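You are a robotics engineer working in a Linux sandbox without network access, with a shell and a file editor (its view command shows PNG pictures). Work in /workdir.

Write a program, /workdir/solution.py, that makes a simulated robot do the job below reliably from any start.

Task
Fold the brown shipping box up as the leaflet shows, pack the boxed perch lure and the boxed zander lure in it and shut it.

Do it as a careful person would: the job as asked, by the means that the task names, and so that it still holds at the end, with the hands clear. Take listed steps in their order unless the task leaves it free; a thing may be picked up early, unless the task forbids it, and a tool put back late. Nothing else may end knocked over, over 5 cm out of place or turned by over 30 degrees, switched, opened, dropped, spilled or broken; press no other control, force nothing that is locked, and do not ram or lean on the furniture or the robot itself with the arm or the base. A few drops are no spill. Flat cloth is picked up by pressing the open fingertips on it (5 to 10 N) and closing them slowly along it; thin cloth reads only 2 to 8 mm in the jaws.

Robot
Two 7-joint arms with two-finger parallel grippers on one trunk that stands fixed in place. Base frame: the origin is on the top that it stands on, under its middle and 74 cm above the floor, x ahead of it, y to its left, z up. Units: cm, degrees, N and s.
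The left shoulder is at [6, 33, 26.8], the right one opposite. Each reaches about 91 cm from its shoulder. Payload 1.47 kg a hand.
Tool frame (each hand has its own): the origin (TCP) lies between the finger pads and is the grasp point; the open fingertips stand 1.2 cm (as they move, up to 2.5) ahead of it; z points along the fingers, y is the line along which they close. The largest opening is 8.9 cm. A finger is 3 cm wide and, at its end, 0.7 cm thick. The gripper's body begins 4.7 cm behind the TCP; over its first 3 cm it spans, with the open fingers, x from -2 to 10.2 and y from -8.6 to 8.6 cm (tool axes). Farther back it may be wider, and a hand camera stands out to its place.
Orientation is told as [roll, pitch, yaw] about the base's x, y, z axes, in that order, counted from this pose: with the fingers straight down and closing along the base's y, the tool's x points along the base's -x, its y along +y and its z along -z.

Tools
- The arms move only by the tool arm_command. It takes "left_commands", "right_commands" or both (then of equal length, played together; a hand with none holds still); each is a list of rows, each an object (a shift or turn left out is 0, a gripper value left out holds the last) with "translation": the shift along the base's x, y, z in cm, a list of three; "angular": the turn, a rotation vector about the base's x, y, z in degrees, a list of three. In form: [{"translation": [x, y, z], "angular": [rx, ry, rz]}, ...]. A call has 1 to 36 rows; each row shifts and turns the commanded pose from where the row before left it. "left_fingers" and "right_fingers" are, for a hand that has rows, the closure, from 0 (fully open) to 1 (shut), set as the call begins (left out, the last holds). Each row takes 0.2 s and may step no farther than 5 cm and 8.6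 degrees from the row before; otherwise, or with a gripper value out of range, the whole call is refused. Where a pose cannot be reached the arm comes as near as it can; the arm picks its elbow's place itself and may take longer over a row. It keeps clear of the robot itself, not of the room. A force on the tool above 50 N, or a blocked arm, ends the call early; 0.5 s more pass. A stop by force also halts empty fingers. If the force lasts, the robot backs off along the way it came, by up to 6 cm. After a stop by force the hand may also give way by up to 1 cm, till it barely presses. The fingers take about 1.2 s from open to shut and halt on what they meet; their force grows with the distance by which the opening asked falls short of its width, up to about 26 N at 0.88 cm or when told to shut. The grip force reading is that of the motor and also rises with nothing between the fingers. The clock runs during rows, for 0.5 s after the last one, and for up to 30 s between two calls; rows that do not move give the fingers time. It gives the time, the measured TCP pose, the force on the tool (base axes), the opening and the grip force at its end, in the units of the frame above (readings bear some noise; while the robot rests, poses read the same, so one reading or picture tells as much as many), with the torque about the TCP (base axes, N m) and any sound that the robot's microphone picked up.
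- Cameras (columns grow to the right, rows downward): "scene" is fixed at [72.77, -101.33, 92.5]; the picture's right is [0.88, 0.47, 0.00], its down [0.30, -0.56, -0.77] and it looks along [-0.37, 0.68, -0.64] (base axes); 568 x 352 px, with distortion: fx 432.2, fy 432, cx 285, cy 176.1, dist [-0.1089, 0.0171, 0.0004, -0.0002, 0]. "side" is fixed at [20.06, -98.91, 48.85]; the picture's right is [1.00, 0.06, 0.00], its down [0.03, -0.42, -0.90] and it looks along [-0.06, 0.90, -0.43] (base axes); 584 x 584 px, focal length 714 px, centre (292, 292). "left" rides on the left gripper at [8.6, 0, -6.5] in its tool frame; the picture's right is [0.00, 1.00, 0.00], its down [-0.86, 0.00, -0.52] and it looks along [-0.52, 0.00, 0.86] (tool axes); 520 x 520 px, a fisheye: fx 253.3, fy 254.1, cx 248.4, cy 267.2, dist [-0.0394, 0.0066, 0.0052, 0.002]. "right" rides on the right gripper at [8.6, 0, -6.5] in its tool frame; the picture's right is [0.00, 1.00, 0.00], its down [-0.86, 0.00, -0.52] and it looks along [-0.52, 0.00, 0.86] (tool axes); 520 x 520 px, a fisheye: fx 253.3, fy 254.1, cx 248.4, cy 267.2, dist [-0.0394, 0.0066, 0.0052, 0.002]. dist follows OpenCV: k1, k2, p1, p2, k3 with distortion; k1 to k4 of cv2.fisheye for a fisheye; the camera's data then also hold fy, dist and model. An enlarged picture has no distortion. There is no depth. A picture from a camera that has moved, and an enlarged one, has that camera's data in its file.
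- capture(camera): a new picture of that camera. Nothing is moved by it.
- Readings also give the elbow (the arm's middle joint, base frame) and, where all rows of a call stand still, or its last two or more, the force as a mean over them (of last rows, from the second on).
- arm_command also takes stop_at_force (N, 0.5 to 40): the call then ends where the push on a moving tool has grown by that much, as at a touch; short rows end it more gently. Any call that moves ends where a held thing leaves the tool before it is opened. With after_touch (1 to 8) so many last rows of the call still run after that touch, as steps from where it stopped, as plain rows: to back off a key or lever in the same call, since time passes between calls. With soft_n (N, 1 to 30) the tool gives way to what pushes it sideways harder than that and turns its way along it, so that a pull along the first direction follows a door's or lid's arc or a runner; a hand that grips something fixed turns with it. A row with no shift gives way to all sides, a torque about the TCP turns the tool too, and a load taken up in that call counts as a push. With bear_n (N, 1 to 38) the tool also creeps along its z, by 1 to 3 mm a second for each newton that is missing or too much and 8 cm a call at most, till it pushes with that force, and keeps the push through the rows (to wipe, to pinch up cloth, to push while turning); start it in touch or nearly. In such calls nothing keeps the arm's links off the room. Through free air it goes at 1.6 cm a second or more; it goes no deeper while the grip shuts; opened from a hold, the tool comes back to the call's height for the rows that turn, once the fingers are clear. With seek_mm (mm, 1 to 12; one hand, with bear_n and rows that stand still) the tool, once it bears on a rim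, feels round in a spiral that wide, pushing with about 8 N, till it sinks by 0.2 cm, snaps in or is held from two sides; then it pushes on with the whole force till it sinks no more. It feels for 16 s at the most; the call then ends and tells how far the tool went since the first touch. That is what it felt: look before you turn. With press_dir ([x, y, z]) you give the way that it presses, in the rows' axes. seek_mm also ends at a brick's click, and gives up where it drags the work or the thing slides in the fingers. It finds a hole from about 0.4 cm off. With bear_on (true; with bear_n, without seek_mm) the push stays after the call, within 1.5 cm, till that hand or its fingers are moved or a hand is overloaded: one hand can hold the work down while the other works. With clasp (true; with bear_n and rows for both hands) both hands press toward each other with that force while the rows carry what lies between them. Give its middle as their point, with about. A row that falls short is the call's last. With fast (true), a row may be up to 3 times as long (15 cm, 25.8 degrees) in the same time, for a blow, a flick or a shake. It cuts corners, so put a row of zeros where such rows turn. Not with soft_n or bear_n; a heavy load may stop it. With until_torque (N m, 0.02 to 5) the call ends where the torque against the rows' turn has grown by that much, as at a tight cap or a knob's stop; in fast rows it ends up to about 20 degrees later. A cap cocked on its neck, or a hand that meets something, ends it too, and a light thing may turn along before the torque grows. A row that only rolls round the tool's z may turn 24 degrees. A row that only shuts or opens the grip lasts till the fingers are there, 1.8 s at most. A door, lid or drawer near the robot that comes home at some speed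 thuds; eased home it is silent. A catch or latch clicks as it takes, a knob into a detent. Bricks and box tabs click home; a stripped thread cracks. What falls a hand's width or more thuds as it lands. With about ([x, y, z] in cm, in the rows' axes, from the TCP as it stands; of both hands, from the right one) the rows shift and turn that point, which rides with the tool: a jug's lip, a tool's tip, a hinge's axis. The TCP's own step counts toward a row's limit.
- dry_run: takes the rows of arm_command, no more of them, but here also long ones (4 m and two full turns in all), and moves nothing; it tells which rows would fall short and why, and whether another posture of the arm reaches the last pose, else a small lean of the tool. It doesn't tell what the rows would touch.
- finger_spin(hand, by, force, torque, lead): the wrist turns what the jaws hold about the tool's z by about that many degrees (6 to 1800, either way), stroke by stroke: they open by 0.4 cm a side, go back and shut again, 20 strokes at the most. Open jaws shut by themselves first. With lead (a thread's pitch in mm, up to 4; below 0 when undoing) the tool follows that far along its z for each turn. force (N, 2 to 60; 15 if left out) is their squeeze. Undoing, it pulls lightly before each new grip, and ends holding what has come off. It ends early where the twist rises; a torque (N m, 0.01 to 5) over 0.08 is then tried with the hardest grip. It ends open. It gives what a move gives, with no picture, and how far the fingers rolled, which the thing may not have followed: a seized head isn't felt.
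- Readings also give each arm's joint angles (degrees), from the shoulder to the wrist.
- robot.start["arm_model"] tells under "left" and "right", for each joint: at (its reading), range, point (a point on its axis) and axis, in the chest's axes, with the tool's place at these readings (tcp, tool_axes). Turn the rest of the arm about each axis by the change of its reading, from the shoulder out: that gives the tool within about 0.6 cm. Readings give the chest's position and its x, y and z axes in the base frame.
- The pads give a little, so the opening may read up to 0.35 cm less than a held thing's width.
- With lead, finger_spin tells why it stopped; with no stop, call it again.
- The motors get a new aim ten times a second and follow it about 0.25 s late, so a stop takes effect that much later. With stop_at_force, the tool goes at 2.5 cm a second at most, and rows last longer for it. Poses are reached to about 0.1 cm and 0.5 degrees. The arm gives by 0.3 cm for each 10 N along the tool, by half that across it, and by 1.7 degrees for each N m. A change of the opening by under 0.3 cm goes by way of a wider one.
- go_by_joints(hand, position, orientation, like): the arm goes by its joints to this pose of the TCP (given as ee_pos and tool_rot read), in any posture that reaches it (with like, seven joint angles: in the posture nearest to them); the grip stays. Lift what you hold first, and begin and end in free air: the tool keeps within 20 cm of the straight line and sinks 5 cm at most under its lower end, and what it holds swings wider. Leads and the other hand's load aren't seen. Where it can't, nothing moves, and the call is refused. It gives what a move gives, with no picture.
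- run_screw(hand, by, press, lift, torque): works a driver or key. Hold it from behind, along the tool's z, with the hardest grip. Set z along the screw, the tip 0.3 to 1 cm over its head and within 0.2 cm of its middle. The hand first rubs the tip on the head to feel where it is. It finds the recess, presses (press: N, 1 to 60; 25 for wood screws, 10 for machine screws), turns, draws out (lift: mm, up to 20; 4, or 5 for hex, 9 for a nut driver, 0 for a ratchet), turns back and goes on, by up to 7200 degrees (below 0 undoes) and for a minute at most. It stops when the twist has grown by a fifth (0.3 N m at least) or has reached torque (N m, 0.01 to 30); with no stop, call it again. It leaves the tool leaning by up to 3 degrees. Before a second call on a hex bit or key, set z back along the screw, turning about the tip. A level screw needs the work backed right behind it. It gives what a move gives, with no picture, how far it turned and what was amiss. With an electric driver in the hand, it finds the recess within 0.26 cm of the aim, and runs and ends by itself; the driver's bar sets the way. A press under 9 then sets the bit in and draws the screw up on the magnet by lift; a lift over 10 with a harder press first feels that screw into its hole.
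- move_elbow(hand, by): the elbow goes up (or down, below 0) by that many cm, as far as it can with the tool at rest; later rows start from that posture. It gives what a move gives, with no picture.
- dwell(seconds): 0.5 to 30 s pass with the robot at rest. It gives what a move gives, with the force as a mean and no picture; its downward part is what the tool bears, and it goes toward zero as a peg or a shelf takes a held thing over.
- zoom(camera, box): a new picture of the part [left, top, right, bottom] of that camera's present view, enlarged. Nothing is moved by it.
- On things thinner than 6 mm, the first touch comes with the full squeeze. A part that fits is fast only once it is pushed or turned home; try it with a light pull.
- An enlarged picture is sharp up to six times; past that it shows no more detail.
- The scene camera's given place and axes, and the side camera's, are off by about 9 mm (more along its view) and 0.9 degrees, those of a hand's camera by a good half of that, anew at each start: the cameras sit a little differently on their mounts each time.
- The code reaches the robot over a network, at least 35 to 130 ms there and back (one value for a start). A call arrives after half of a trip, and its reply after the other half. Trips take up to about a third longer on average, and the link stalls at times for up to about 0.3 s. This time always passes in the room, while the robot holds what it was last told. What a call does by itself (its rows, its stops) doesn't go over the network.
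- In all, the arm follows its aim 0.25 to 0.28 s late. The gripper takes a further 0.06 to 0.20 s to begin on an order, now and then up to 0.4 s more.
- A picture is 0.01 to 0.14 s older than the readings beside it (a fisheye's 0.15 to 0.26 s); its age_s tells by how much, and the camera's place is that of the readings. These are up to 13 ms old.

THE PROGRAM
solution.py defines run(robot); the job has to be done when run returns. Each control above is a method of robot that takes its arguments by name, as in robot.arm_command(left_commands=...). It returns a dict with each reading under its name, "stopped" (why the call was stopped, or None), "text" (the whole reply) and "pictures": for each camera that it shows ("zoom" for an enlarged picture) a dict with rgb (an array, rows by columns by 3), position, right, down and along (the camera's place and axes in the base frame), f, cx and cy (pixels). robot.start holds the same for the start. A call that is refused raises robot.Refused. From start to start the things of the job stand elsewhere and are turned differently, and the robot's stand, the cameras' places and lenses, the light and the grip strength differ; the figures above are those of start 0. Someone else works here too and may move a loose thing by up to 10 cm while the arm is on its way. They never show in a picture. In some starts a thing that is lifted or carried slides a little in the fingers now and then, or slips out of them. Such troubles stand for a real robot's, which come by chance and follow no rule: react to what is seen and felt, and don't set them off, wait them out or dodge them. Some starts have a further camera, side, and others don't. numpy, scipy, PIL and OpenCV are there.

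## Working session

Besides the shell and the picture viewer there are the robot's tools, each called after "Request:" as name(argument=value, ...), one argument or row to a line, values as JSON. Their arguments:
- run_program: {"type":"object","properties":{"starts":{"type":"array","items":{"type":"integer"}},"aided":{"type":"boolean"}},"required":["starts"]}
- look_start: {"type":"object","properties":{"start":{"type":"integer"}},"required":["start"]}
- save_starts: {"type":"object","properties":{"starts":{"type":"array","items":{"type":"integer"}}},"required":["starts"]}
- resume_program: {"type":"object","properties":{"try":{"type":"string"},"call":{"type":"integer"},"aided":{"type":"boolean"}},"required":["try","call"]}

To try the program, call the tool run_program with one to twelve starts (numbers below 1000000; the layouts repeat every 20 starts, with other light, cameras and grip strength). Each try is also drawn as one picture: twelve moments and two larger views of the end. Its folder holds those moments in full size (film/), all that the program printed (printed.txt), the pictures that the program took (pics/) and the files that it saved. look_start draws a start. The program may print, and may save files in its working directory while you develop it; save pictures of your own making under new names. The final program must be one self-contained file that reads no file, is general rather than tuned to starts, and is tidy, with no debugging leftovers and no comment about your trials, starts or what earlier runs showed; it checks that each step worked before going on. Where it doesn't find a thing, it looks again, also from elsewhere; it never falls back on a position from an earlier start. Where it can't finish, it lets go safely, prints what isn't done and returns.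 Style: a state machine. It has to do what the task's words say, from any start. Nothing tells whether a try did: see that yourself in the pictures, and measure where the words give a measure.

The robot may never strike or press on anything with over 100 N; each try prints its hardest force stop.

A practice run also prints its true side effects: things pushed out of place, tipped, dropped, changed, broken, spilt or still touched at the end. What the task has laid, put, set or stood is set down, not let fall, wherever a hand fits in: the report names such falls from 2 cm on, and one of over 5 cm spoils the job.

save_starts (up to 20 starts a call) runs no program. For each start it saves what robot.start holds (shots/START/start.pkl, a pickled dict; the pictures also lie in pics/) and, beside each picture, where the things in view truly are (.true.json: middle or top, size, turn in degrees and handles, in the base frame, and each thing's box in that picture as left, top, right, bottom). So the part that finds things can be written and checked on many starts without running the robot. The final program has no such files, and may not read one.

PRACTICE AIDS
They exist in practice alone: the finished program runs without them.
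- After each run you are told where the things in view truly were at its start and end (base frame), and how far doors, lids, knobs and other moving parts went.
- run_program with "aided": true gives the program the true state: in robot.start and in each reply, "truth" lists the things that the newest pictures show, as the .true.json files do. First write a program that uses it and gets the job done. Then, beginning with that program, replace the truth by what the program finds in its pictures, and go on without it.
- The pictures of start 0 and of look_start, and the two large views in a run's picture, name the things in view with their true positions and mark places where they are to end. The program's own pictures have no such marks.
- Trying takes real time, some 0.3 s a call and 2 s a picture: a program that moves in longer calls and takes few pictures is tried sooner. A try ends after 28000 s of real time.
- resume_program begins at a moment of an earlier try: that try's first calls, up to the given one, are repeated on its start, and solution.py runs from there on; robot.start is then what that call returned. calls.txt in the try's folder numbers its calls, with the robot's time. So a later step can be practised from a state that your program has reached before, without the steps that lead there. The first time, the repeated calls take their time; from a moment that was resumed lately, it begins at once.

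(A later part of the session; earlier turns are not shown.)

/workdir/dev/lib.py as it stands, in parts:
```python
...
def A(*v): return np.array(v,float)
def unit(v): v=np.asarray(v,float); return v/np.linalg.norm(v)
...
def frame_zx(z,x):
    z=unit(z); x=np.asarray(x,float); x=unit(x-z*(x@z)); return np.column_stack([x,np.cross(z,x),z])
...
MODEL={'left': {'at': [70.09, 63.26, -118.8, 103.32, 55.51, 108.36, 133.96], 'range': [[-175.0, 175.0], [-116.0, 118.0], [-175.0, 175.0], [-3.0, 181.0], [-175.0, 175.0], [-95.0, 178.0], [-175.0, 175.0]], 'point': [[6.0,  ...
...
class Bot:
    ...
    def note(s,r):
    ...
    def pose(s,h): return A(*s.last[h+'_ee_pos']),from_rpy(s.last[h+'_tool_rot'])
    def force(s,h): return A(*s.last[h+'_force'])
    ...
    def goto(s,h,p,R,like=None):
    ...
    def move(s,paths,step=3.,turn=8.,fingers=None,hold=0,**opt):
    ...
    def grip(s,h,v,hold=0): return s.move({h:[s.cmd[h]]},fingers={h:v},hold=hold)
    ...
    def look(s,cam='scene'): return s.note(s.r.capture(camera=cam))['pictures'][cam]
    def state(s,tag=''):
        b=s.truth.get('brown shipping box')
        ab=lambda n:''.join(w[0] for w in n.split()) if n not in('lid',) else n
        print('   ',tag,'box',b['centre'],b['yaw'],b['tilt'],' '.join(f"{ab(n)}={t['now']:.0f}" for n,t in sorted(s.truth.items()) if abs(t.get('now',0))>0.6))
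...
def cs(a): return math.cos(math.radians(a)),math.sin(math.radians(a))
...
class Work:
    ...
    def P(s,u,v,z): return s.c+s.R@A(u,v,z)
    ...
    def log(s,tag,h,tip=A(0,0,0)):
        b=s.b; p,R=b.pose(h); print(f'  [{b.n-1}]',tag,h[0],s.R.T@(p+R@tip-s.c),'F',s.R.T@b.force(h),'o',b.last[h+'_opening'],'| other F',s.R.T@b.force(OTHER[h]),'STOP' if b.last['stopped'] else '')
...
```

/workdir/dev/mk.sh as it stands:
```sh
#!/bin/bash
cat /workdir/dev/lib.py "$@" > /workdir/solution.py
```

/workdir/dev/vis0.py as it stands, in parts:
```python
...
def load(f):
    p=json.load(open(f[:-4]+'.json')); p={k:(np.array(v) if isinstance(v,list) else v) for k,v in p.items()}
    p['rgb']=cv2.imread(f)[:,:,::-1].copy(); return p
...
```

View /workdir/runs/013_start15/film.png

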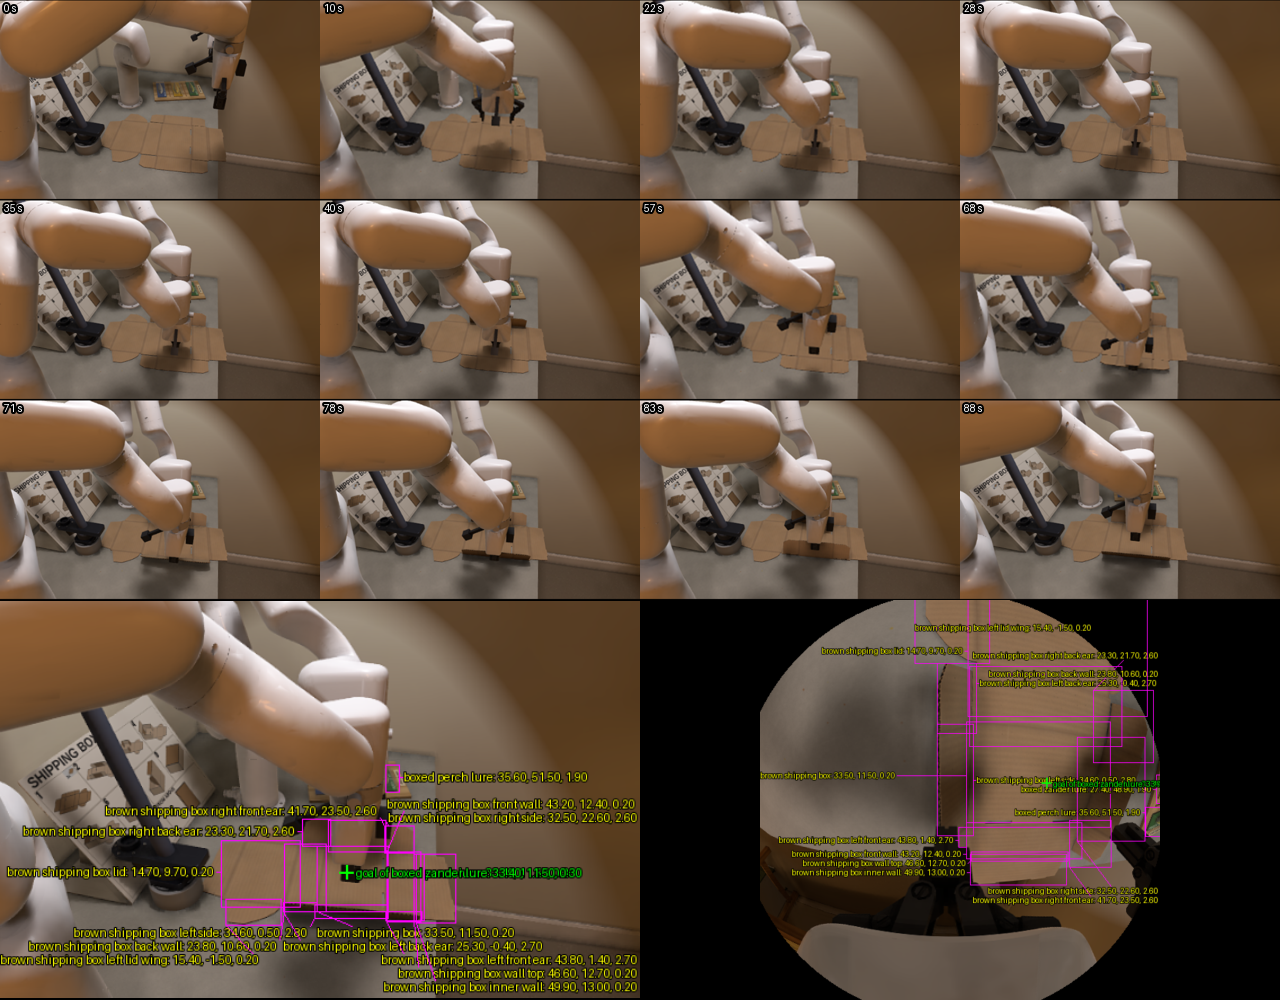

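```bash
cd /workdir
cat > dev/e7.py <<'E'
def run(robot):
    b=Bot(robot); w=Work(b); sg=1; h='left'
    out=sg*w.U
    R=frame_zx(-Z,out); tip=A(0,0,2.42)-1.5*R.T@out
    at=lambda u,z,v=0:(w.P(sg*u,v,z)-R@tip,R)
    arc=lambda a,r=4.3:at(9.4+r*cs(a)[0]+0.15*cs(a)[1],0.15+r*cs(a)[1]-0.15*cs(a)[0])
    def st(t): w.log(t,h,tip); b.look(); b.state()
    def rel(a,a0):
        b.move({h:[arc(x) for x in np.arange(a,a0,-10)]+[at(12.5,4.2)]},step=1.0,hold=1); st('rel')
    b.note(robot.dwell(seconds=20)); st('dwell')
    rel(105,80)
    b.note(robot.dwell(seconds=10)); st('dwell')
    for top in (106,140,160,176):
        b.move({h:[arc(x) for x in np.arange(70,top,8)]+[arc(top)]},step=0.7,hold=3); st('top%d'%top)
        rel(top,70)
    b.note(robot.dwell(seconds=20)); st('dwell')
E
dev/mk.sh dev/e7.py
```

```text
(no output)
```

Request:
resume_program(
  try="013_start15",
  call=22,
  aided=true,
)

```text
start 15: the program ran to its end; ended at 121 s after 25 calls; force stops 0; side effects: lure box is still touched; picture: runs/014_start15/film.png
truly, at the start (base frame, cm): brown shipping box middle [33.1, 11.2, 0.2], turned 95.0 degrees; boxed perch lure middle [35.6, 51.5, 1.9], turned 107.0 degrees; brown shipping box inside top [33.0, 11.2, 0.3], turned 95.0 degrees; boxed zander lure middle [27.4, 48.9, 1.9], turned 107.0 degrees; brown shipping box left front ear middle [43.4, -0.4, 0.2], turned to -0.0 degrees (shut 90.0, open 0.0); order board middle [28.2, 49.1, 0.6], turned 107.0 degrees; brown shipping box wall top middle [46.2, 12.3, 0.2], turned to -0.0 degrees (shut 90.0, open 0.0); brown shipping box front wall middle [42.8, 12.0, 0.2], turned to -0.0 degrees (shut 90.0, open 0.0); brown shipping box inner wall middle [49.5,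 12.6, 0.2], turned to -0.0 degrees (shut 90.0, open 0.0); brown shipping box left side middle [34.2, -1.2, 0.2], turned to -0.0 degrees (shut 90.0, open 0.0); brown shipping box right front ear middle [41.3, 24.4, 0.2], turned to -0.0 degrees (shut 90.0, open 0.0); boxed roach lure middle [19.2, 46.3, 1.9], turned 107.0 degrees; brown shipping box right side middle [32.1, 23.6, 0.2], turned to -0.0 degrees (shut 90.0, open 0.0); brown shipping box left back ear middle [25.0, -2.0, 0.2], turned to 0.0 degrees (shut 90.0, open 0.0); brown shipping box back wall middle [23.4, 10.3, 0.2], turned to -0.0 degrees (shut 90.0, open 0.0); brown shipping box right back ear middle [22.8, 22.8, 0.2], turned to 0.0 degrees (shut 90.0, open 0.0)
truly, at the end (base frame, cm): brown shipping box middle [33.3, 11.3, 0.2], turned 96.0 degrees; boxed perch lure middle [35.6, 51.5, 1.9], turned 107.0 degrees; brown shipping box inside top [33.1, 11.3, 0.3], turned 96.0 degrees; boxed zander lure middle [27.4, 48.9, 1.9], turned 107.0 degrees; brown shipping box right side middle [32.4, 20.6, 3.2], turned to 90.6 degrees (shut 90.0, open 0.0); brown shipping box left side middle [34.5, -1.1, 0.2], turned to 0.1 degrees (shut 90.0, open 0.0); brown shipping box right back ear middle [23.7, 21.7, 3.2], turned to -39.9 degrees (shut 90.0, open 0.0); brown shipping box right front ear middle [40.7, 23.3, 3.2], turned to -39.9 degrees (shut 90.0, open 0.0); brown shipping box front wall middle [43.0, 12.2, 0.2], turned to 0.0 degrees (shut 90.0, open 0.0); brown shipping box back wall middle [23.6, 10.3, 0.2], turned to 0.1 degrees (shut 90.0, open 0.0); brown shipping box left front ear middle [43.8, -0.2, 0.2], turned to 0.0 degrees (shut 90.0, open 0.0); brown shipping box left back ear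 middle [25.3, -2.0, 0.2], turned to 0.1 degrees (shut 90.0, open 0.0); brown shipping box wall top middle [46.4, 12.6, 0.2], turned to -0.0 degrees (shut 90.0, open 0.0); brown shipping box inner wall middle [49.7, 12.9, 0.2], turned to -0.0 degrees (shut 90.0, open 0.0); brown shipping box lid middle [14.5, 9.4, 0.2], turned to -0.1 degrees (shut 90.0, open 0.0); brown shipping box right lid wing middle [13.1, 20.5, 0.2], turned to -0.0 degrees (shut 90.0, open 0.0)
truly, parts that move: brown shipping box left front ear turns from 90 (shut) to 0 (open) degrees: -0 at the start, -0 to -0 on the way, 0 at the end; brown shipping box wall top turns from 90 (shut) to 0 (open) degrees: -0 at the start, -0 to -0 on the way, -0 at the end; brown shipping box front wall turns from 90 (shut) to 0 (open) degrees: -0 at the start, -0 to -0 on the way, 0 at the end; brown shipping box inner wall turns from 90 (shut) to 0 (open) degrees: -0 at the start, -0 to -0 on the way, -0 at the end; brown shipping box left side turns from 90 (shut) to 0 (open) degrees: -0 at the start, -0 to 0.1 on the way, 0.1 at the end; brown shipping box right front ear turns from 90 (shut) to 0 (open) degrees: -0 at the start, -78.9 to -0 on the way, -39.9 at the end; brown shipping box right side turns from 90 (shut) to 0 (open) degrees: -0 at the start, -0 to 162.1 on the way, 90.6 at the end; brown shipping box left back ear turns from 90 (shut) to 0 (open) degrees: 0 at the start, 0 to 0.1 on the way, 0.1 at the end
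     box [33.2, 11.2, 0.2] 96.0 0 rs=107
  [2] dwell l [8.37 0.04 3.97] F [ 3.33  0.15 -0.2 ] o 0.01 | other F [-6.85  3.74 22.9 ] 
     box [33.2, 11.2, 0.2] 96.0 0 rs=107
  [4] rel l [12.31 -0.02  4.21] F [ 0.25  1.38 -0.8 ] o 0.01 | other F [-5.68  3.31 22.3 ] 
     box [33.2, 11.2, 0.2] 96.0 0 rs=63
  [6] dwell l [12.37 -0.02  4.23] F [-0.47  0.35  0.  ] o 0.01 | other F [-5.02  3.95 21.7 ] 
     box [33.3, 11.2, 0.2] 96.0 0 rs=63
  [8] top106 l [ 8.23 -0.02  4.45] F [1.21 0.07 0.8 ] o 0.01 | other F [-4.06  4.45 21.1 ] 
     box [33.3, 11.2, 0.2] 96.0 0 rs=108
  [10] rel l [12.45  0.04  4.35] F [-0.1   0.01  0.2 ] o 0.01 | other F [-4.91  4.03 21.1 ] 
     box [33.3, 11.3, 0.2] 96.0 0 rs=63
  [12] top140 l [ 6.15 -0.02  3.19] F [5.37 1.35 3.2 ] o 0.01 | other F [-4.63  2.8  22.  ] 
     box [33.3, 11.3, 0.2] 96.0 0 rbe=-8 rfe=-8 rs=139
  [14] rel l [12.42  0.03  4.37] F [-0.08  0.21 -0.1 ] o 0.01 | other F [-3.87  3.32 20.5 ] 
     box [33.3, 11.3, 0.2] 96.0 0 rbe=-1 rfe=-1 rs=74
  [16] top160 l [5.43 0.01 2.23] F [7.04 1.97 9.2 ] o 0.01 | other F [-4.16  3.45 20.3 ] 
     box [33.3, 11.3, 0.2] 96.0 0 rbe=-56 rfe=-56 rs=155
  [18] rel l [12.37  0.02  4.25] F [-0.36  0.44 -0.1 ] o 0.01 | other F [-4.36  3.47 20.8 ] 
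     box [33.3, 11.3, 0.2] 96.0 0 rbe=-27 rfe=-28 rs=83
  [20] top176 l [5.27 0.03 1.59] F [15.74  9.1  30.2 ] o 0.01 | other F [-4.2   2.15 20.2 ] 
     box [33.3, 11.3, 0.1] 96.0 0 rbe=-79 rfe=-79 rs=162
  [22] rel l [12.41  0.09  4.29] F [ 0.21  0.08 -0.4 ] o 0.01 | other F [-4.34  2.67 20.5 ] 
     box [33.3, 11.3, 0.2] 96.0 0 rbe=-40 rfe=-40 rs=91
  [24] dwell l [12.4   0.09  4.29] F [-0.23 -0.28 -1.  ] o 0.01 | other F [-3.69  2.2  21.1 ] 
     box [33.3, 11.3, 0.2] 96.0 0 rbe=-40 rfe=-40 rs=91
```

```bash
cd /workdir
cat > dev/e8.py <<'E'
def run(robot):
    b=Bot(robot); w=Work(b); sg=-1; h='right'
    out=sg*w.U
    R=frame_zx(-Z,w.V); tip=A(0,0,2.42)-0.7*R.T@out
    at=lambda u,z,v=0:(w.P(sg*u,v,z)-R@tip,R)
    arc=lambda a,r=4.3:at(9.4+r*cs(a)[0]+0.15*cs(a)[1],0.15+r*cs(a)[1]-0.15*cs(a)[0])
    def st(t):
        b.look(); print(t,'t=%.0f'%b.last['clock'],'ls',b.truth['left side']['now'],'ear',b.truth['left front ear']['now'],'F',w.R.T@b.force(h),'real %.0f'%(time.time()-t0))
    def dw(t):
        b.note(robot.dwell(seconds=t))
    t0=time.time()
    def cyc(T,top=130):
        b.move({h:[arc(x) for x in np.arange(90,top,10)]+[arc(top)]},step=1.5)
        while T>0: dw(min(T,30)); T-=30
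        st('top')
        b.move({h:[arc(x) for x in np.arange(top,80,-10)]+[at(12.5,4.2)]},step=1.5); st('   rel')
    cyc(0.5); cyc(4); cyc(10); cyc(15); cyc(30); cyc(60)
    for a in (90,100,110,120,130,120,110,100):
        b.move({h:[arc(a)]},step=0.5); dw(1); st('a%d'%a)
    b.move({h:[at(12.5,4.2),at(12.5,9),at(5,9),at(5,4)]},step=2)
    for u in (9.5,11,12.5):
        b.move({h:[at(u-1.5,4)]},step=0.7); dw(1); st('rev')
        b.move({h:[at(5,4)]},step=1.5); st('   rel')
E
dev/mk.sh dev/e8.py
```

```text
(no output)
```

Request:
resume_program(
  try="013_start15",
  call=48,
  aided=true,
)

```text
start 15: the program ran to its end; ended at 271 s after 72 calls; force stops 0; side effects: lure box is still touched; picture: runs/015_start15/film.png
truly, at the start (base frame, cm): brown shipping box middle [33.1, 11.2, 0.2], turned 95.0 degrees; boxed perch lure middle [35.6, 51.5, 1.9], turned 107.0 degrees; brown shipping box inside top [33.0, 11.2, 0.3], turned 95.0 degrees; boxed zander lure middle [27.4, 48.9, 1.9], turned 107.0 degrees; brown shipping box left front ear middle [43.4, -0.4, 0.2], turned to -0.0 degrees (shut 90.0, open 0.0); order board middle [28.2, 49.1, 0.6], turned 107.0 degrees; brown shipping box wall top middle [46.2, 12.3, 0.2], turned to -0.0 degrees (shut 90.0, open 0.0); brown shipping box front wall middle [42.8, 12.0, 0.2], turned to -0.0 degrees (shut 90.0, open 0.0); brown shipping box inner wall middle [49.5, 12.6, 0.2], turned to -0.0 degrees (shut 90.0, open 0.0); brown shipping box left side middle [34.2, -1.2, 0.2], turned to -0.0 degrees (shut 90.0, open 0.0); brown shipping box right front ear middle [41.3, 24.4, 0.2], turned to -0.0 degrees (shut 90.0, open 0.0); boxed roach lure middle [19.2, 46.3, 1.9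], turned 107.0 degrees; brown shipping box right side middle [32.1, 23.6, 0.2], turned to -0.0 degrees (shut 90.0, open 0.0); brown shipping box left back ear middle [25.0, -2.0, 0.2], turned to 0.0 degrees (shut 90.0, open 0.0); brown shipping box back wall middle [23.4, 10.3, 0.2], turned to -0.0 degrees (shut 90.0, open 0.0); brown shipping box right back ear middle [22.8, 22.8, 0.2], turned to 0.0 degrees (shut 90.0, open 0.0)
truly, at the end (base frame, cm): brown shipping box middle [33.6, 11.3, 0.2], turned 95.0 degrees; boxed perch lure middle [35.6, 51.5, 1.9], turned 107.0 degrees; brown shipping box inside top [33.4, 11.3, 0.3], turned 95.0 degrees; boxed zander lure middle [27.4, 48.9, 1.9], turned 107.0 degrees; brown shipping box right side middle [32.6, 22.5, 2.6], turned to 53.9 degrees (shut 90.0, open 0.0); brown shipping box left side middle [34.6, 0.5, 2.9], turned to 62.5 degrees (shut 90.0, open 0.0); brown shipping box front wall middle [43.3, 12.2, 0.2], turned to 0.0 degrees (shut 90.0, open 0.0); brown shipping box back wall middle [23.9, 10.4, 0.2], turned to 0.1 degrees (shut 90.0, open 0.0); brown shipping box right front ear middle [41.8, 23.3, 2.6], turned to -0.0 degrees (shut 90.0, open 0.0); brown shipping box left front ear middle [43.8, 1.4, 2.9], turned to 0.0 degrees (shut 90.0, open 0.0); brown shipping box right back ear middle [23.4, 21.6, 2.6], turned to 0.0 degrees (shut 90.0, open 0.0); brown shipping box left back ear middle [25.3, -0.3, 2.9], turned to 0.1 degrees (shut 90.0, open 0.0); brown shipping box wall top middle [46.7, 12.5, 0.2], turned to -0.0 degrees (shut 90.0, open 0.0); brown shipping box inner wall middle [50.0, 12.8, 0.2], turned to -0.0 degrees (shut 90.0, open 0.0); brown shipping box lid middle [14.8,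 9.6, 0.2], turned to -0.1 degrees (shut 90.0, open 0.0); brown shipping box right lid wing middle [13.4, 20.7, 0.2], turned to 0.0 degrees (shut 90.0, open 0.0)
truly, parts that move: brown shipping box left front ear turns from 90 (shut) to 0 (open) degrees: -0 at the start, -0 to -0 on the way, 0 at the end; brown shipping box wall top turns from 90 (shut) to 0 (open) degrees: -0 at the start, -0 to -0 on the way, -0 at the end; brown shipping box front wall turns from 90 (shut) to 0 (open) degrees: -0 at the start, -0 to 0.1 on the way, 0 at the end; brown shipping box inner wall turns from 90 (shut) to 0 (open) degrees: -0 at the start, -0 to -0 on the way, -0 at the end; brown shipping box left side turns from 90 (shut) to 0 (open) degrees: -0 at the start, -0 to 131.8 on the way, 62.5 at the end; brown shipping box right front ear turns from 90 (shut) to 0 (open) degrees: -0 at the start, -0 to -0 on the way, -0 at the end; brown shipping box right side turns from 90 (shut) to 0 (open) degrees: -0 at the start, -0 to 106.5 on the way, 53.9 at the end; brown shipping box left back ear turns from 90 (shut) to 0 (open) degrees: 0 at the start, 0 to 0.1 on the way, 0.1 at the end
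     box [33.5, 11.6, 0.2] 95.0 0 ls=111 rs=54
top t=86 ls 129.8 ear 0.0 F [-0.86 -1.83  1.6 ] real 6
   rel t=88 ls 69.1 ear 0.0 F [-0.37  0.33  0.  ] real 11
top t=94 ls 130.5 ear 0.0 F [-1.43 -1.38  1.4 ] real 22
   rel t=96 ls 76.0 ear 0.0 F [-0.62 -0.25 -0.1 ] real 27
top t=109 ls 129.9 ear 0.0 F [-1.89  0.17 -0.5 ] real 48
   rel t=111 ls 76.7 ear 0.0 F [ 0.24 -0.72  0.4 ] real 53
top t=128 ls 130.4 ear 0.0 F [-1.17  0.4   0.4 ] real 78
   rel t=131 ls 77.2 ear 0.0 F [-0.09  0.11 -0.7 ] real 83
top t=163 ls 130.8 ear 0.0 F [-1.24  0.71  0.6 ] real 122
   rel t=165 ls 77.5 ear 0.0 F [-0.26  0.42  0.4 ] real 127
top t=228 ls 131.8 ear 0.0 F [-1.51 -0.07  0.3 ] real 205
   rel t=230 ls 78.2 ear 0.0 F [-0.36 -0.67 -0.2 ] real 209
a90 t=234 ls 100.8 ear 0.0 F [-0.44 -0.46  0.6 ] real 217
a100 t=237 ls 108.2 ear 0.0 F [ 0.18 -0.22  0.1 ] real 222
a110 t=239 ls 116.0 ear 0.0 F [-0.64 -0.45 -0.3 ] real 228
a120 t=242 ls 123.8 ear 0.0 F [-0.2   0.02  1.7 ] real 233
a130 t=245 ls 131.7 ear 0.0 F [-1.53 -0.27  0.7 ] real 239
a120 t=248 ls 124.6 ear 0.0 F [-1.15  0.6   1.2 ] real 244
a110 t=250 ls 116.4 ear 0.0 F [-1.12 -0.2  -0.2 ] real 250
a100 t=253 ls 108.6 ear 0.0 F [-1.18 -0.9   0.4 ] real 256
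rev t=259 ls 78.1 ear 0.0 F [-0.19  0.12  0.  ] real 264
   rel t=260 ls 78.1 ear 0.0 F [-1.08  0.3  -0.4 ] real 267
rev t=264 ls 66.5 ear 0.0 F [-0.35  0.63 -0.8 ] real 271
   rel t=265 ls 66.5 ear 0.0 F [ 0.79 -0.17  0.5 ] real 274
rev t=269 ls 54.2 ear 0.0 F [-0.09  0.11  0.1 ] real 279
   rel t=271 ls 62.5 ear 0.0 F [-0.32 -0.17  0.6 ] real 282
```

```bash
cd /workdir; cat runs/015*/printed.txt
```

```text
     box [33.5, 11.6, 0.2] 95.0 0 ls=111 rs=54
top t=86 ls 129.8 ear 0.0 F [-0.86 -1.83  1.6 ] real 6
   rel t=88 ls 69.1 ear 0.0 F [-0.37  0.33  0.  ] real 11
top t=94 ls 130.5 ear 0.0 F [-1.43 -1.38  1.4 ] real 22
   rel t=96 ls 76.0 ear 0.0 F [-0.62 -0.25 -0.1 ] real 27
top t=109 ls 129.9 ear 0.0 F [-1.89  0.17 -0.5 ] real 48
   rel t=111 ls 76.7 ear 0.0 F [ 0.24 -0.72  0.4 ] real 53
top t=128 ls 130.4 ear 0.0 F [-1.17  0.4   0.4 ] real 78
   rel t=131 ls 77.2 ear 0.0 F [-0.09  0.11 -0.7 ] real 83
top t=163 ls 130.8 ear 0.0 F [-1.24  0.71  0.6 ] real 122
   rel t=165 ls 77.5 ear 0.0 F [-0.26  0.42  0.4 ] real 127
top t=228 ls 131.8 ear 0.0 F [-1.51 -0.07  0.3 ] real 205
   rel t=230 ls 78.2 ear 0.0 F [-0.36 -0.67 -0.2 ] real 209
a90 t=234 ls 100.8 ear 0.0 F [-0.44 -0.46  0.6 ] real 217
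a100 t=237 ls 108.2 ear 0.0 F [ 0.18 -0.22  0.1 ] real 222
a110 t=239 ls 116.0 ear 0.0 F [-0.64 -0.45 -0.3 ] real 228
a120 t=242 ls 123.8 ear 0.0 F [-0.2   0.02  1.7 ] real 233
a130 t=245 ls 131.7 ear 0.0 F [-1.53 -0.27  0.7 ] real 239
a120 t=248 ls 124.6 ear 0.0 F [-1.15  0.6   1.2 ] real 244
a110 t=250 ls 116.4 ear 0.0 F [-1.12 -0.2  -0.2 ] real 250
a100 t=253 ls 108.6 ear 0.0 F [-1.18 -0.9   0.4 ] real 256
rev t=259 ls 78.1 ear 0.0 F [-0.19  0.12  0.  ] real 264
   rel t=260 ls 78.1 ear 0.0 F [-1.08  0.3  -0.4 ] real 267
rev t=264 ls 66.5 ear 0.0 F [-0.35  0.63 -0.8 ] real 271
   rel t=265 ls 66.5 ear 0.0 F [ 0.79 -0.17  0.5 ] real 274
rev t=269 ls 54.2 ear 0.0 F [-0.09  0.11  0.1 ] real 279
   rel t=271 ls 62.5 ear 0.0 F [-0.32 -0.17  0.6 ] real 282
```

```bash
cd /workdir
cat > dev/e9.py <<'E'
def run(robot):
    b=Bot(robot); c=robot.start['pictures']['side']; h='right'
    P,r,d,a=[A(*c[k]) for k in('position','right','down','along')]
    p=P+a*85+r*18+d*2
    a=unit(p-P); r=unit(r-a*(a@r)); d=np.cross(a,r)
    out=[]
    for x,fs in((r,(1,)),(a,(1,0.5,0))):
        R=frame_zx(d,x); b.goto(h,p,R)
        for f in fs:
            b.grip(h,f,hold=6)
            m=p-d*9-P; cx=c['cx']+c['f']*(m@A(*c['right']))/(m@A(*c['along'])); cy=c['cy']+c['f']*(m@A(*c['down']))/(m@A(*c['along']))
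            z=b.note(robot.zoom(camera='side',box=[int(cx-125),int(cy-135),int(min(cx+125,583)),int(cy+125)]))['pictures']['zoom']
            u=np.arange(-14,14,1/20); v=np.arange(-24,5,1/20); q,_=b.pose(h)
            W=q+u[None,:,None]*r+v[:,None,None]*d-A(*z['position'])
            mx=z['cx']+z['f']*(W@A(*z['right']))/(W@A(*z['along'])); my=z['cy']+z['f']*(W@A(*z['down']))/(W@A(*z['along']))
            im=cv2.remap(np.ascontiguousarray(z['rgb']),mx.astype('f4'),my.astype('f4'),cv2.INTER_CUBIC)
            im=(255*(im/255.)**0.55).astype('u1')
            for i in range(0,28,2): im[::6,i*20]=(0,255,255)
            for i in range(0,29,2): im[i*20,::6]=(0,255,255)
            im[:,280]=(255,0,0); im[480]=(255,0,0)
            out.append(im); print(b.last[h+'_opening'])
    cv2.imwrite('grip.png',np.vstack([np.hstack(out[:2]),np.hstack(out[2:])])[:,:,::-1])
E
dev/mk.sh dev/e9.py
```

```text
(no output)
```

Request:
run_program(
  starts=[15],
  aided=true,
)

```text
start 15: the program crashed; ended at 0 s after 1 calls; force stops 0; side effects: none; picture: runs/016_start15/film.png
truly, at the start (base frame, cm): brown shipping box middle [33.1, 11.2, 0.2], turned 95.0 degrees; boxed perch lure middle [35.6, 51.5, 1.9], turned 107.0 degrees; brown shipping box inside top [33.0, 11.2, 0.3], turned 95.0 degrees; boxed zander lure middle [27.4, 48.9, 1.9], turned 107.0 degrees; brown shipping box left front ear middle [43.4, -0.4, 0.2], turned to -0.0 degrees (shut 90.0, open 0.0); order board middle [28.2, 49.1, 0.6], turned 107.0 degrees; brown shipping box wall top middle [46.2, 12.3, 0.2], turned to -0.0 degrees (shut 90.0, open 0.0); brown shipping box front wall middle [42.8, 12.0, 0.2], turned to -0.0 degrees (shut 90.0, open 0.0); brown shipping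 box inner wall middle [49.5, 12.6, 0.2], turned to -0.0 degrees (shut 90.0, open 0.0); brown shipping box left side middle [34.2, -1.2, 0.2], turned to -0.0 degrees (shut 90.0, open 0.0); brown shipping box right front ear middle [41.3, 24.4, 0.2], turned to -0.0 degrees (shut 90.0, open 0.0); boxed roach lure middle [19.2, 46.3, 1.9], turned 107.0 degrees; brown shipping box right side middle [32.1, 23.6, 0.2], turned to -0.0 degrees (shut 90.0, open 0.0); brown shipping box left back ear middle [25.0, -2.0, 0.2], turned to 0.0 degrees (shut 90.0, open 0.0); brown shipping box back wall middle [23.4, 10.3, 0.2], turned to -0.0 degrees (shut 90.0, open 0.0); brown shipping box right back ear middle [22.8, 22.8, 0.2], turned to 0.0 degrees (shut 90.0, open 0.0)
truly, at the end (base frame, cm): brown shipping box middle [33.1, 11.2, 0.2], turned 95.0 degrees; boxed perch lure middle [35.6, 51.5, 1.9], turned 107.0 degrees; brown shipping box inside top [33.0, 11.2, 0.3], turned 95.0 degrees; boxed zander lure middle [27.4, 48.9, 1.9], turned 107.0 degrees; brown shipping box left front ear middle [43.4, -0.4, 0.2], turned to -0.0 degrees (shut 90.0, open 0.0); order board middle [28.2, 49.1, 0.6], turned 107.0 degrees; brown shipping box wall top middle [46.2, 12.3, 0.2], turned to -0.0 degrees (shut 90.0, open 0.0); brown shipping box front wall middle [42.8, 12.0, 0.2], turned to -0.0 degrees (shut 90.0, open 0.0); brown shipping box inner wall middle [49.5, 12.6, 0.2], turned to -0.0 degrees (shut 90.0, open 0.0); brown shipping box left side middle [34.2, -1.2, 0.2], turned to -0.0 degrees (shut 90.0, open 0.0); brown shipping box right front ear middle [41.3, 24.4, 0.2], turned to -0.0 degrees (shut 90.0, open 0.0); boxed roach lure middle [19.2, 46.3, 1.9], turned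 107.0 degrees; brown shipping box right side middle [32.1, 23.6, 0.2], turned to -0.0 degrees (shut 90.0, open 0.0); brown shipping box left back ear middle [25.0, -2.0, 0.2], turned to 0.0 degrees (shut 90.0, open 0.0); brown shipping box back wall middle [23.4, 10.3, 0.2], turned to -0.0 degrees (shut 90.0, open 0.0); brown shipping box right back ear middle [22.8, 22.8, 0.2], turned to 0.0 degrees (shut 90.0, open 0.0)
truly, parts that move: brown shipping box left front ear turns from 90 (shut) to 0 (open) degrees: -0 at the start, -0 to -0 on the way, -0 at the end; brown shipping box wall top turns from 90 (shut) to 0 (open) degrees: -0 at the start, -0 to -0 on the way, -0 at the end; brown shipping box front wall turns from 90 (shut) to 0 (open) degrees: -0 at the start, -0 to -0 on the way, -0 at the end; brown shipping box inner wall turns from 90 (shut) to 0 (open) degrees: -0 at the start, -0 to -0 on the way, -0 at the end; brown shipping box left side turns from 90 (shut) to 0 (open) degrees: -0 at the start, -0 to -0 on the way, -0 at the end; brown shipping box right front ear turns from 90 (shut) to 0 (open) degrees: -0 at the start, -0 to -0 on the way, -0 at the end; brown shipping box right side turns from 90 (shut) to 0 (open) degrees: -0 at the start, -0 to -0 on the way, -0 at the end; brown shipping box left back ear turns from 90 (shut) to 0 (open) degrees: 0 at the start, 0 to 0 on the way, 0 at the end
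  IK poor right 13.78212762471825 [ 13.6   67.45  -8.13  18.19  -1.52  80.56 -19.58]
Traceback (most recent call last):
  File "solution.py", line 151, in run
    R=frame_zx(d,x); b.goto(h,p,R)
                     ~~~~~~^^^^^^^
  File "solution.py", line 75, in goto
    r=s.note(s.r.go_by_joints(hand=h,position=[float(x) for x in p],orientation=[float(x) for x in to_rpy(R)],**kw))
             ~~~~~~~~~~~~~~~~^^^^^^^^^^^^^^^^^^^^^^^^^^^^^^^^^^^^^^^^^^^^^^^^^^^^^^^^^^^^^^^^^^^^^^^^^^^^^^^^^^^^^^
Refused: it found no way there; nothing moved
```

```bash
cd /workdir; cat shots/15/pics/000_side.json; echo; for i in $(seq 0 19); do [ -f shots/$i/pics/000_side.json ] && python3 -c "
import json;p=json.load(open('shots/$i/pics/000_side.json'));print($i,p['position'],p['along'])"; done
```

```text
{"position": [134.83, -92.16, 44.65], "right": [0.7459, 0.6661, 0.0], "down": [0.1353, -0.1516, -0.9791], "along": [-0.6522, 0.7303, -0.2032], "f": 802.3, "cx": 292.0, "cy": 292.0, "age_s": 0.042}
0 [20.06, -98.91, 48.85] [-0.0584, 0.9029, -0.4258]
1 [36.3, 16.54, 103.07] [-0.1466, -0.148, -0.9781]
2 [110.09, -69.58, 48.28] [-0.7012, 0.6474, -0.2986]
3 [15.68, -167.14, 50.07] [-0.0019, 0.9717, -0.236]
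4 [74.65, -140.01, 71.67] [-0.2887, 0.8804, -0.3762]
5 [-94.72, 94.23, 40.71] [0.6507, -0.7377, -0.1801]
6 [52.89, 20.61, 103.52] [-0.2528, -0.1372, -0.9577]
7 [42.35, -71.0, 47.94] [-0.2033, 0.8708, -0.4477]
8 [60.2, -76.26, 48.3] [-0.3754, 0.8218, -0.4287]
9 [55.6, 7.49, 95.99] [-0.3303, -0.1212, -0.936]
10 [72.32, -111.29, 78.31] [-0.3555, 0.8456, -0.3982]
11 [37.37, 23.98, 103.38] [-0.1121, -0.1931, -0.9748]
12 [45.96, 26.67, 106.84] [-0.1781, -0.1966, -0.9642]
13 [35.6, 58.09, 37.74] [-0.2609, -0.9165, -0.3033]
14 [80.11, -31.5, 44.13] [-0.7462, 0.5554, -0.367]
15 [134.83, -92.16, 44.65] [-0.6522, 0.7303, -0.2032]
16 [-96.05, 92.89, 71.31] [0.6125, -0.7108, -0.3459]
17 [59.1, 27.0, 101.7] [-0.3354, -0.0931, -0.9375]
18 [16.87, -4.61, 100.46] [-0.1286, 0.314, -0.9407]
19 [108.14, -106.94, 42.48] [-0.5899, 0.7863, -0.1838]
```

```bash
cd /workdir; sed -i 's/p=P+a\*85+r\*18+d\*2/p=A(44,-14,16)/; s/box=\[int(cx-125),int(cy-135),int(min(cx+125,583)),int(cy+125)\]/box=[int(cx-100),int(cy-105),int(cx+100),int(cy+95)]/; s/for x,fs in((r,(1,)),(a,(1,0.5,0)))/for x,fs in((r,(1,)),(-a,(1,0.5,0)))/' dev/e9.py; dev/mk.sh dev/e9.py
```

```text
(no output)
```

Request:
run_program(
  starts=[15],
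  aided=true,
)

```text
start 15: the program ran to its end; ended at 17 s after 10 calls; force stops 0; side effects: none; picture: runs/017_start15/film.png
truly, at the start (base frame, cm): brown shipping box middle [33.1, 11.2, 0.2], turned 95.0 degrees; boxed perch lure middle [35.6, 51.5, 1.9], turned 107.0 degrees; brown shipping box inside top [33.0, 11.2, 0.3], turned 95.0 degrees; boxed zander lure middle [27.4, 48.9, 1.9], turned 107.0 degrees; brown shipping box left front ear middle [43.4, -0.4, 0.2], turned to -0.0 degrees (shut 90.0, open 0.0); order board middle [28.2, 49.1, 0.6], turned 107.0 degrees; brown shipping box wall top middle [46.2, 12.3, 0.2], turned to -0.0 degrees (shut 90.0, open 0.0); brown shipping box front wall middle [42.8, 12.0, 0.2], turned to -0.0 degrees (shut 90.0, open 0.0); brown shipping box inner wall middle [49.5, 12.6, 0.2], turned to -0.0 degrees (shut 90.0, open 0.0); brown shipping box left side middle [34.2, -1.2, 0.2], turned to -0.0 degrees (shut 90.0, open 0.0); brown shipping box right front ear middle [41.3, 24.4, 0.2], turned to -0.0 degrees (shut 90.0, open 0.0); boxed roach lure middle [19.2, 46.3, 1.9], turned 107.0 degrees; brown shipping box right side middle [32.1, 23.6, 0.2], turned to -0.0 degrees (shut 90.0, open 0.0); brown shipping box left back ear middle [25.0, -2.0, 0.2], turned to 0.0 degrees (shut 90.0, open 0.0); brown shipping box back wall middle [23.4, 10.3, 0.2], turned to -0.0 degrees (shut 90.0, open 0.0); brown shipping box right back ear middle [22.8, 22.8, 0.2], turned to 0.0 degrees (shut 90.0, open 0.0)
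truly, at the end (base frame, cm): brown shipping box middle [33.1, 11.2, 0.2], turned 95.0 degrees; boxed perch lure middle [35.6, 51.5, 1.9], turned 107.0 degrees; brown shipping box inside top [33.0, 11.2, 0.3], turned 95.0 degrees; boxed zander lure middle [27.4, 48.9, 1.9], turned 107.0 degrees; brown shipping box left front ear middle [43.4, -0.4, 0.2], turned to -0.0 degrees (shut 90.0, open 0.0); brown shipping box left side middle [34.2, -1.2, 0.2], turned to -0.0 degrees (shut 90.0, open 0.0); brown shipping box left back ear middle [25.0, -2.0, 0.2], turned to 0.0 degrees (shut 90.0, open 0.0); order board middle [28.2, 49.1, 0.6], turned 107.0 degrees; brown shipping box front wall middle [42.8, 12.0, 0.2], turned to -0.0 degrees (shut 90.0, open 0.0); brown shipping box wall top middle [46.2, 12.3, 0.2], turned to -0.0 degrees (shut 90.0, open 0.0); brown shipping box inner wall middle [49.5, 12.6, 0.2], turned to -0.0 degrees (shut 90.0, open 0.0); brown shipping box right front ear middle [41.3, 24.4, 0.2], turned to -0.0 degrees (shut 90.0, open 0.0); boxed roach lure middle [19.2, 46.3, 1.9], turned 107.0 degrees; brown shipping box right side middle [32.1, 23.6, 0.2], turned to -0.0 degrees (shut 90.0, open 0.0); brown shipping box left lid wing middle [14.9, -1.6, 0.2], turned to 0.0 degrees (shut 90.0, open 0.0); brown shipping box back wall middle [23.4, 10.3, 0.2], turned to -0.0 degrees (shut 90.0, open 0.0)
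truly, parts that move: brown shipping box left front ear turns from 90 (shut) to 0 (open) degrees: -0 at the start, -0 to -0 on the way, -0 at the end; brown shipping box wall top turns from 90 (shut) to 0 (open) degrees: -0 at the start, -0 to -0 on the way, -0 at the end; brown shipping box front wall turns from 90 (shut) to 0 (open) degrees: -0 at the start, -0 to -0 on the way, -0 at the end; brown shipping box inner wall turns from 90 (shut) to 0 (open) degrees: -0 at the start, -0 to -0 on the way, -0 at the end; brown shipping box left side turns from 90 (shut) to 0 (open) degrees: -0 at the start, -0 to -0 on the way, -0 at the end; brown shipping box right front ear turns from 90 (shut) to 0 (open) degrees: -0 at the start, -0 to -0 on the way, -0 at the end; brown shipping box right side turns from 90 (shut) to 0 (open) degrees: -0 at the start, -0 to -0 on the way, -0 at the end; brown shipping box left back ear turns from 90 (shut) to 0 (open) degrees: 0 at the start, 0 to 0 on the way, 0 at the end
  TEXT 3 2.92 times; it has an f, cx and cy of its own
0.0
  TEXT 6 2.92 times; it has an f, cx and cy of its own
0.0
  TEXT 8 2.92 times; it has an f, cx and cy of its own
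4.41
  TEXT 10 2.92 times; it has an f, cx and cy of its own
8.89
```

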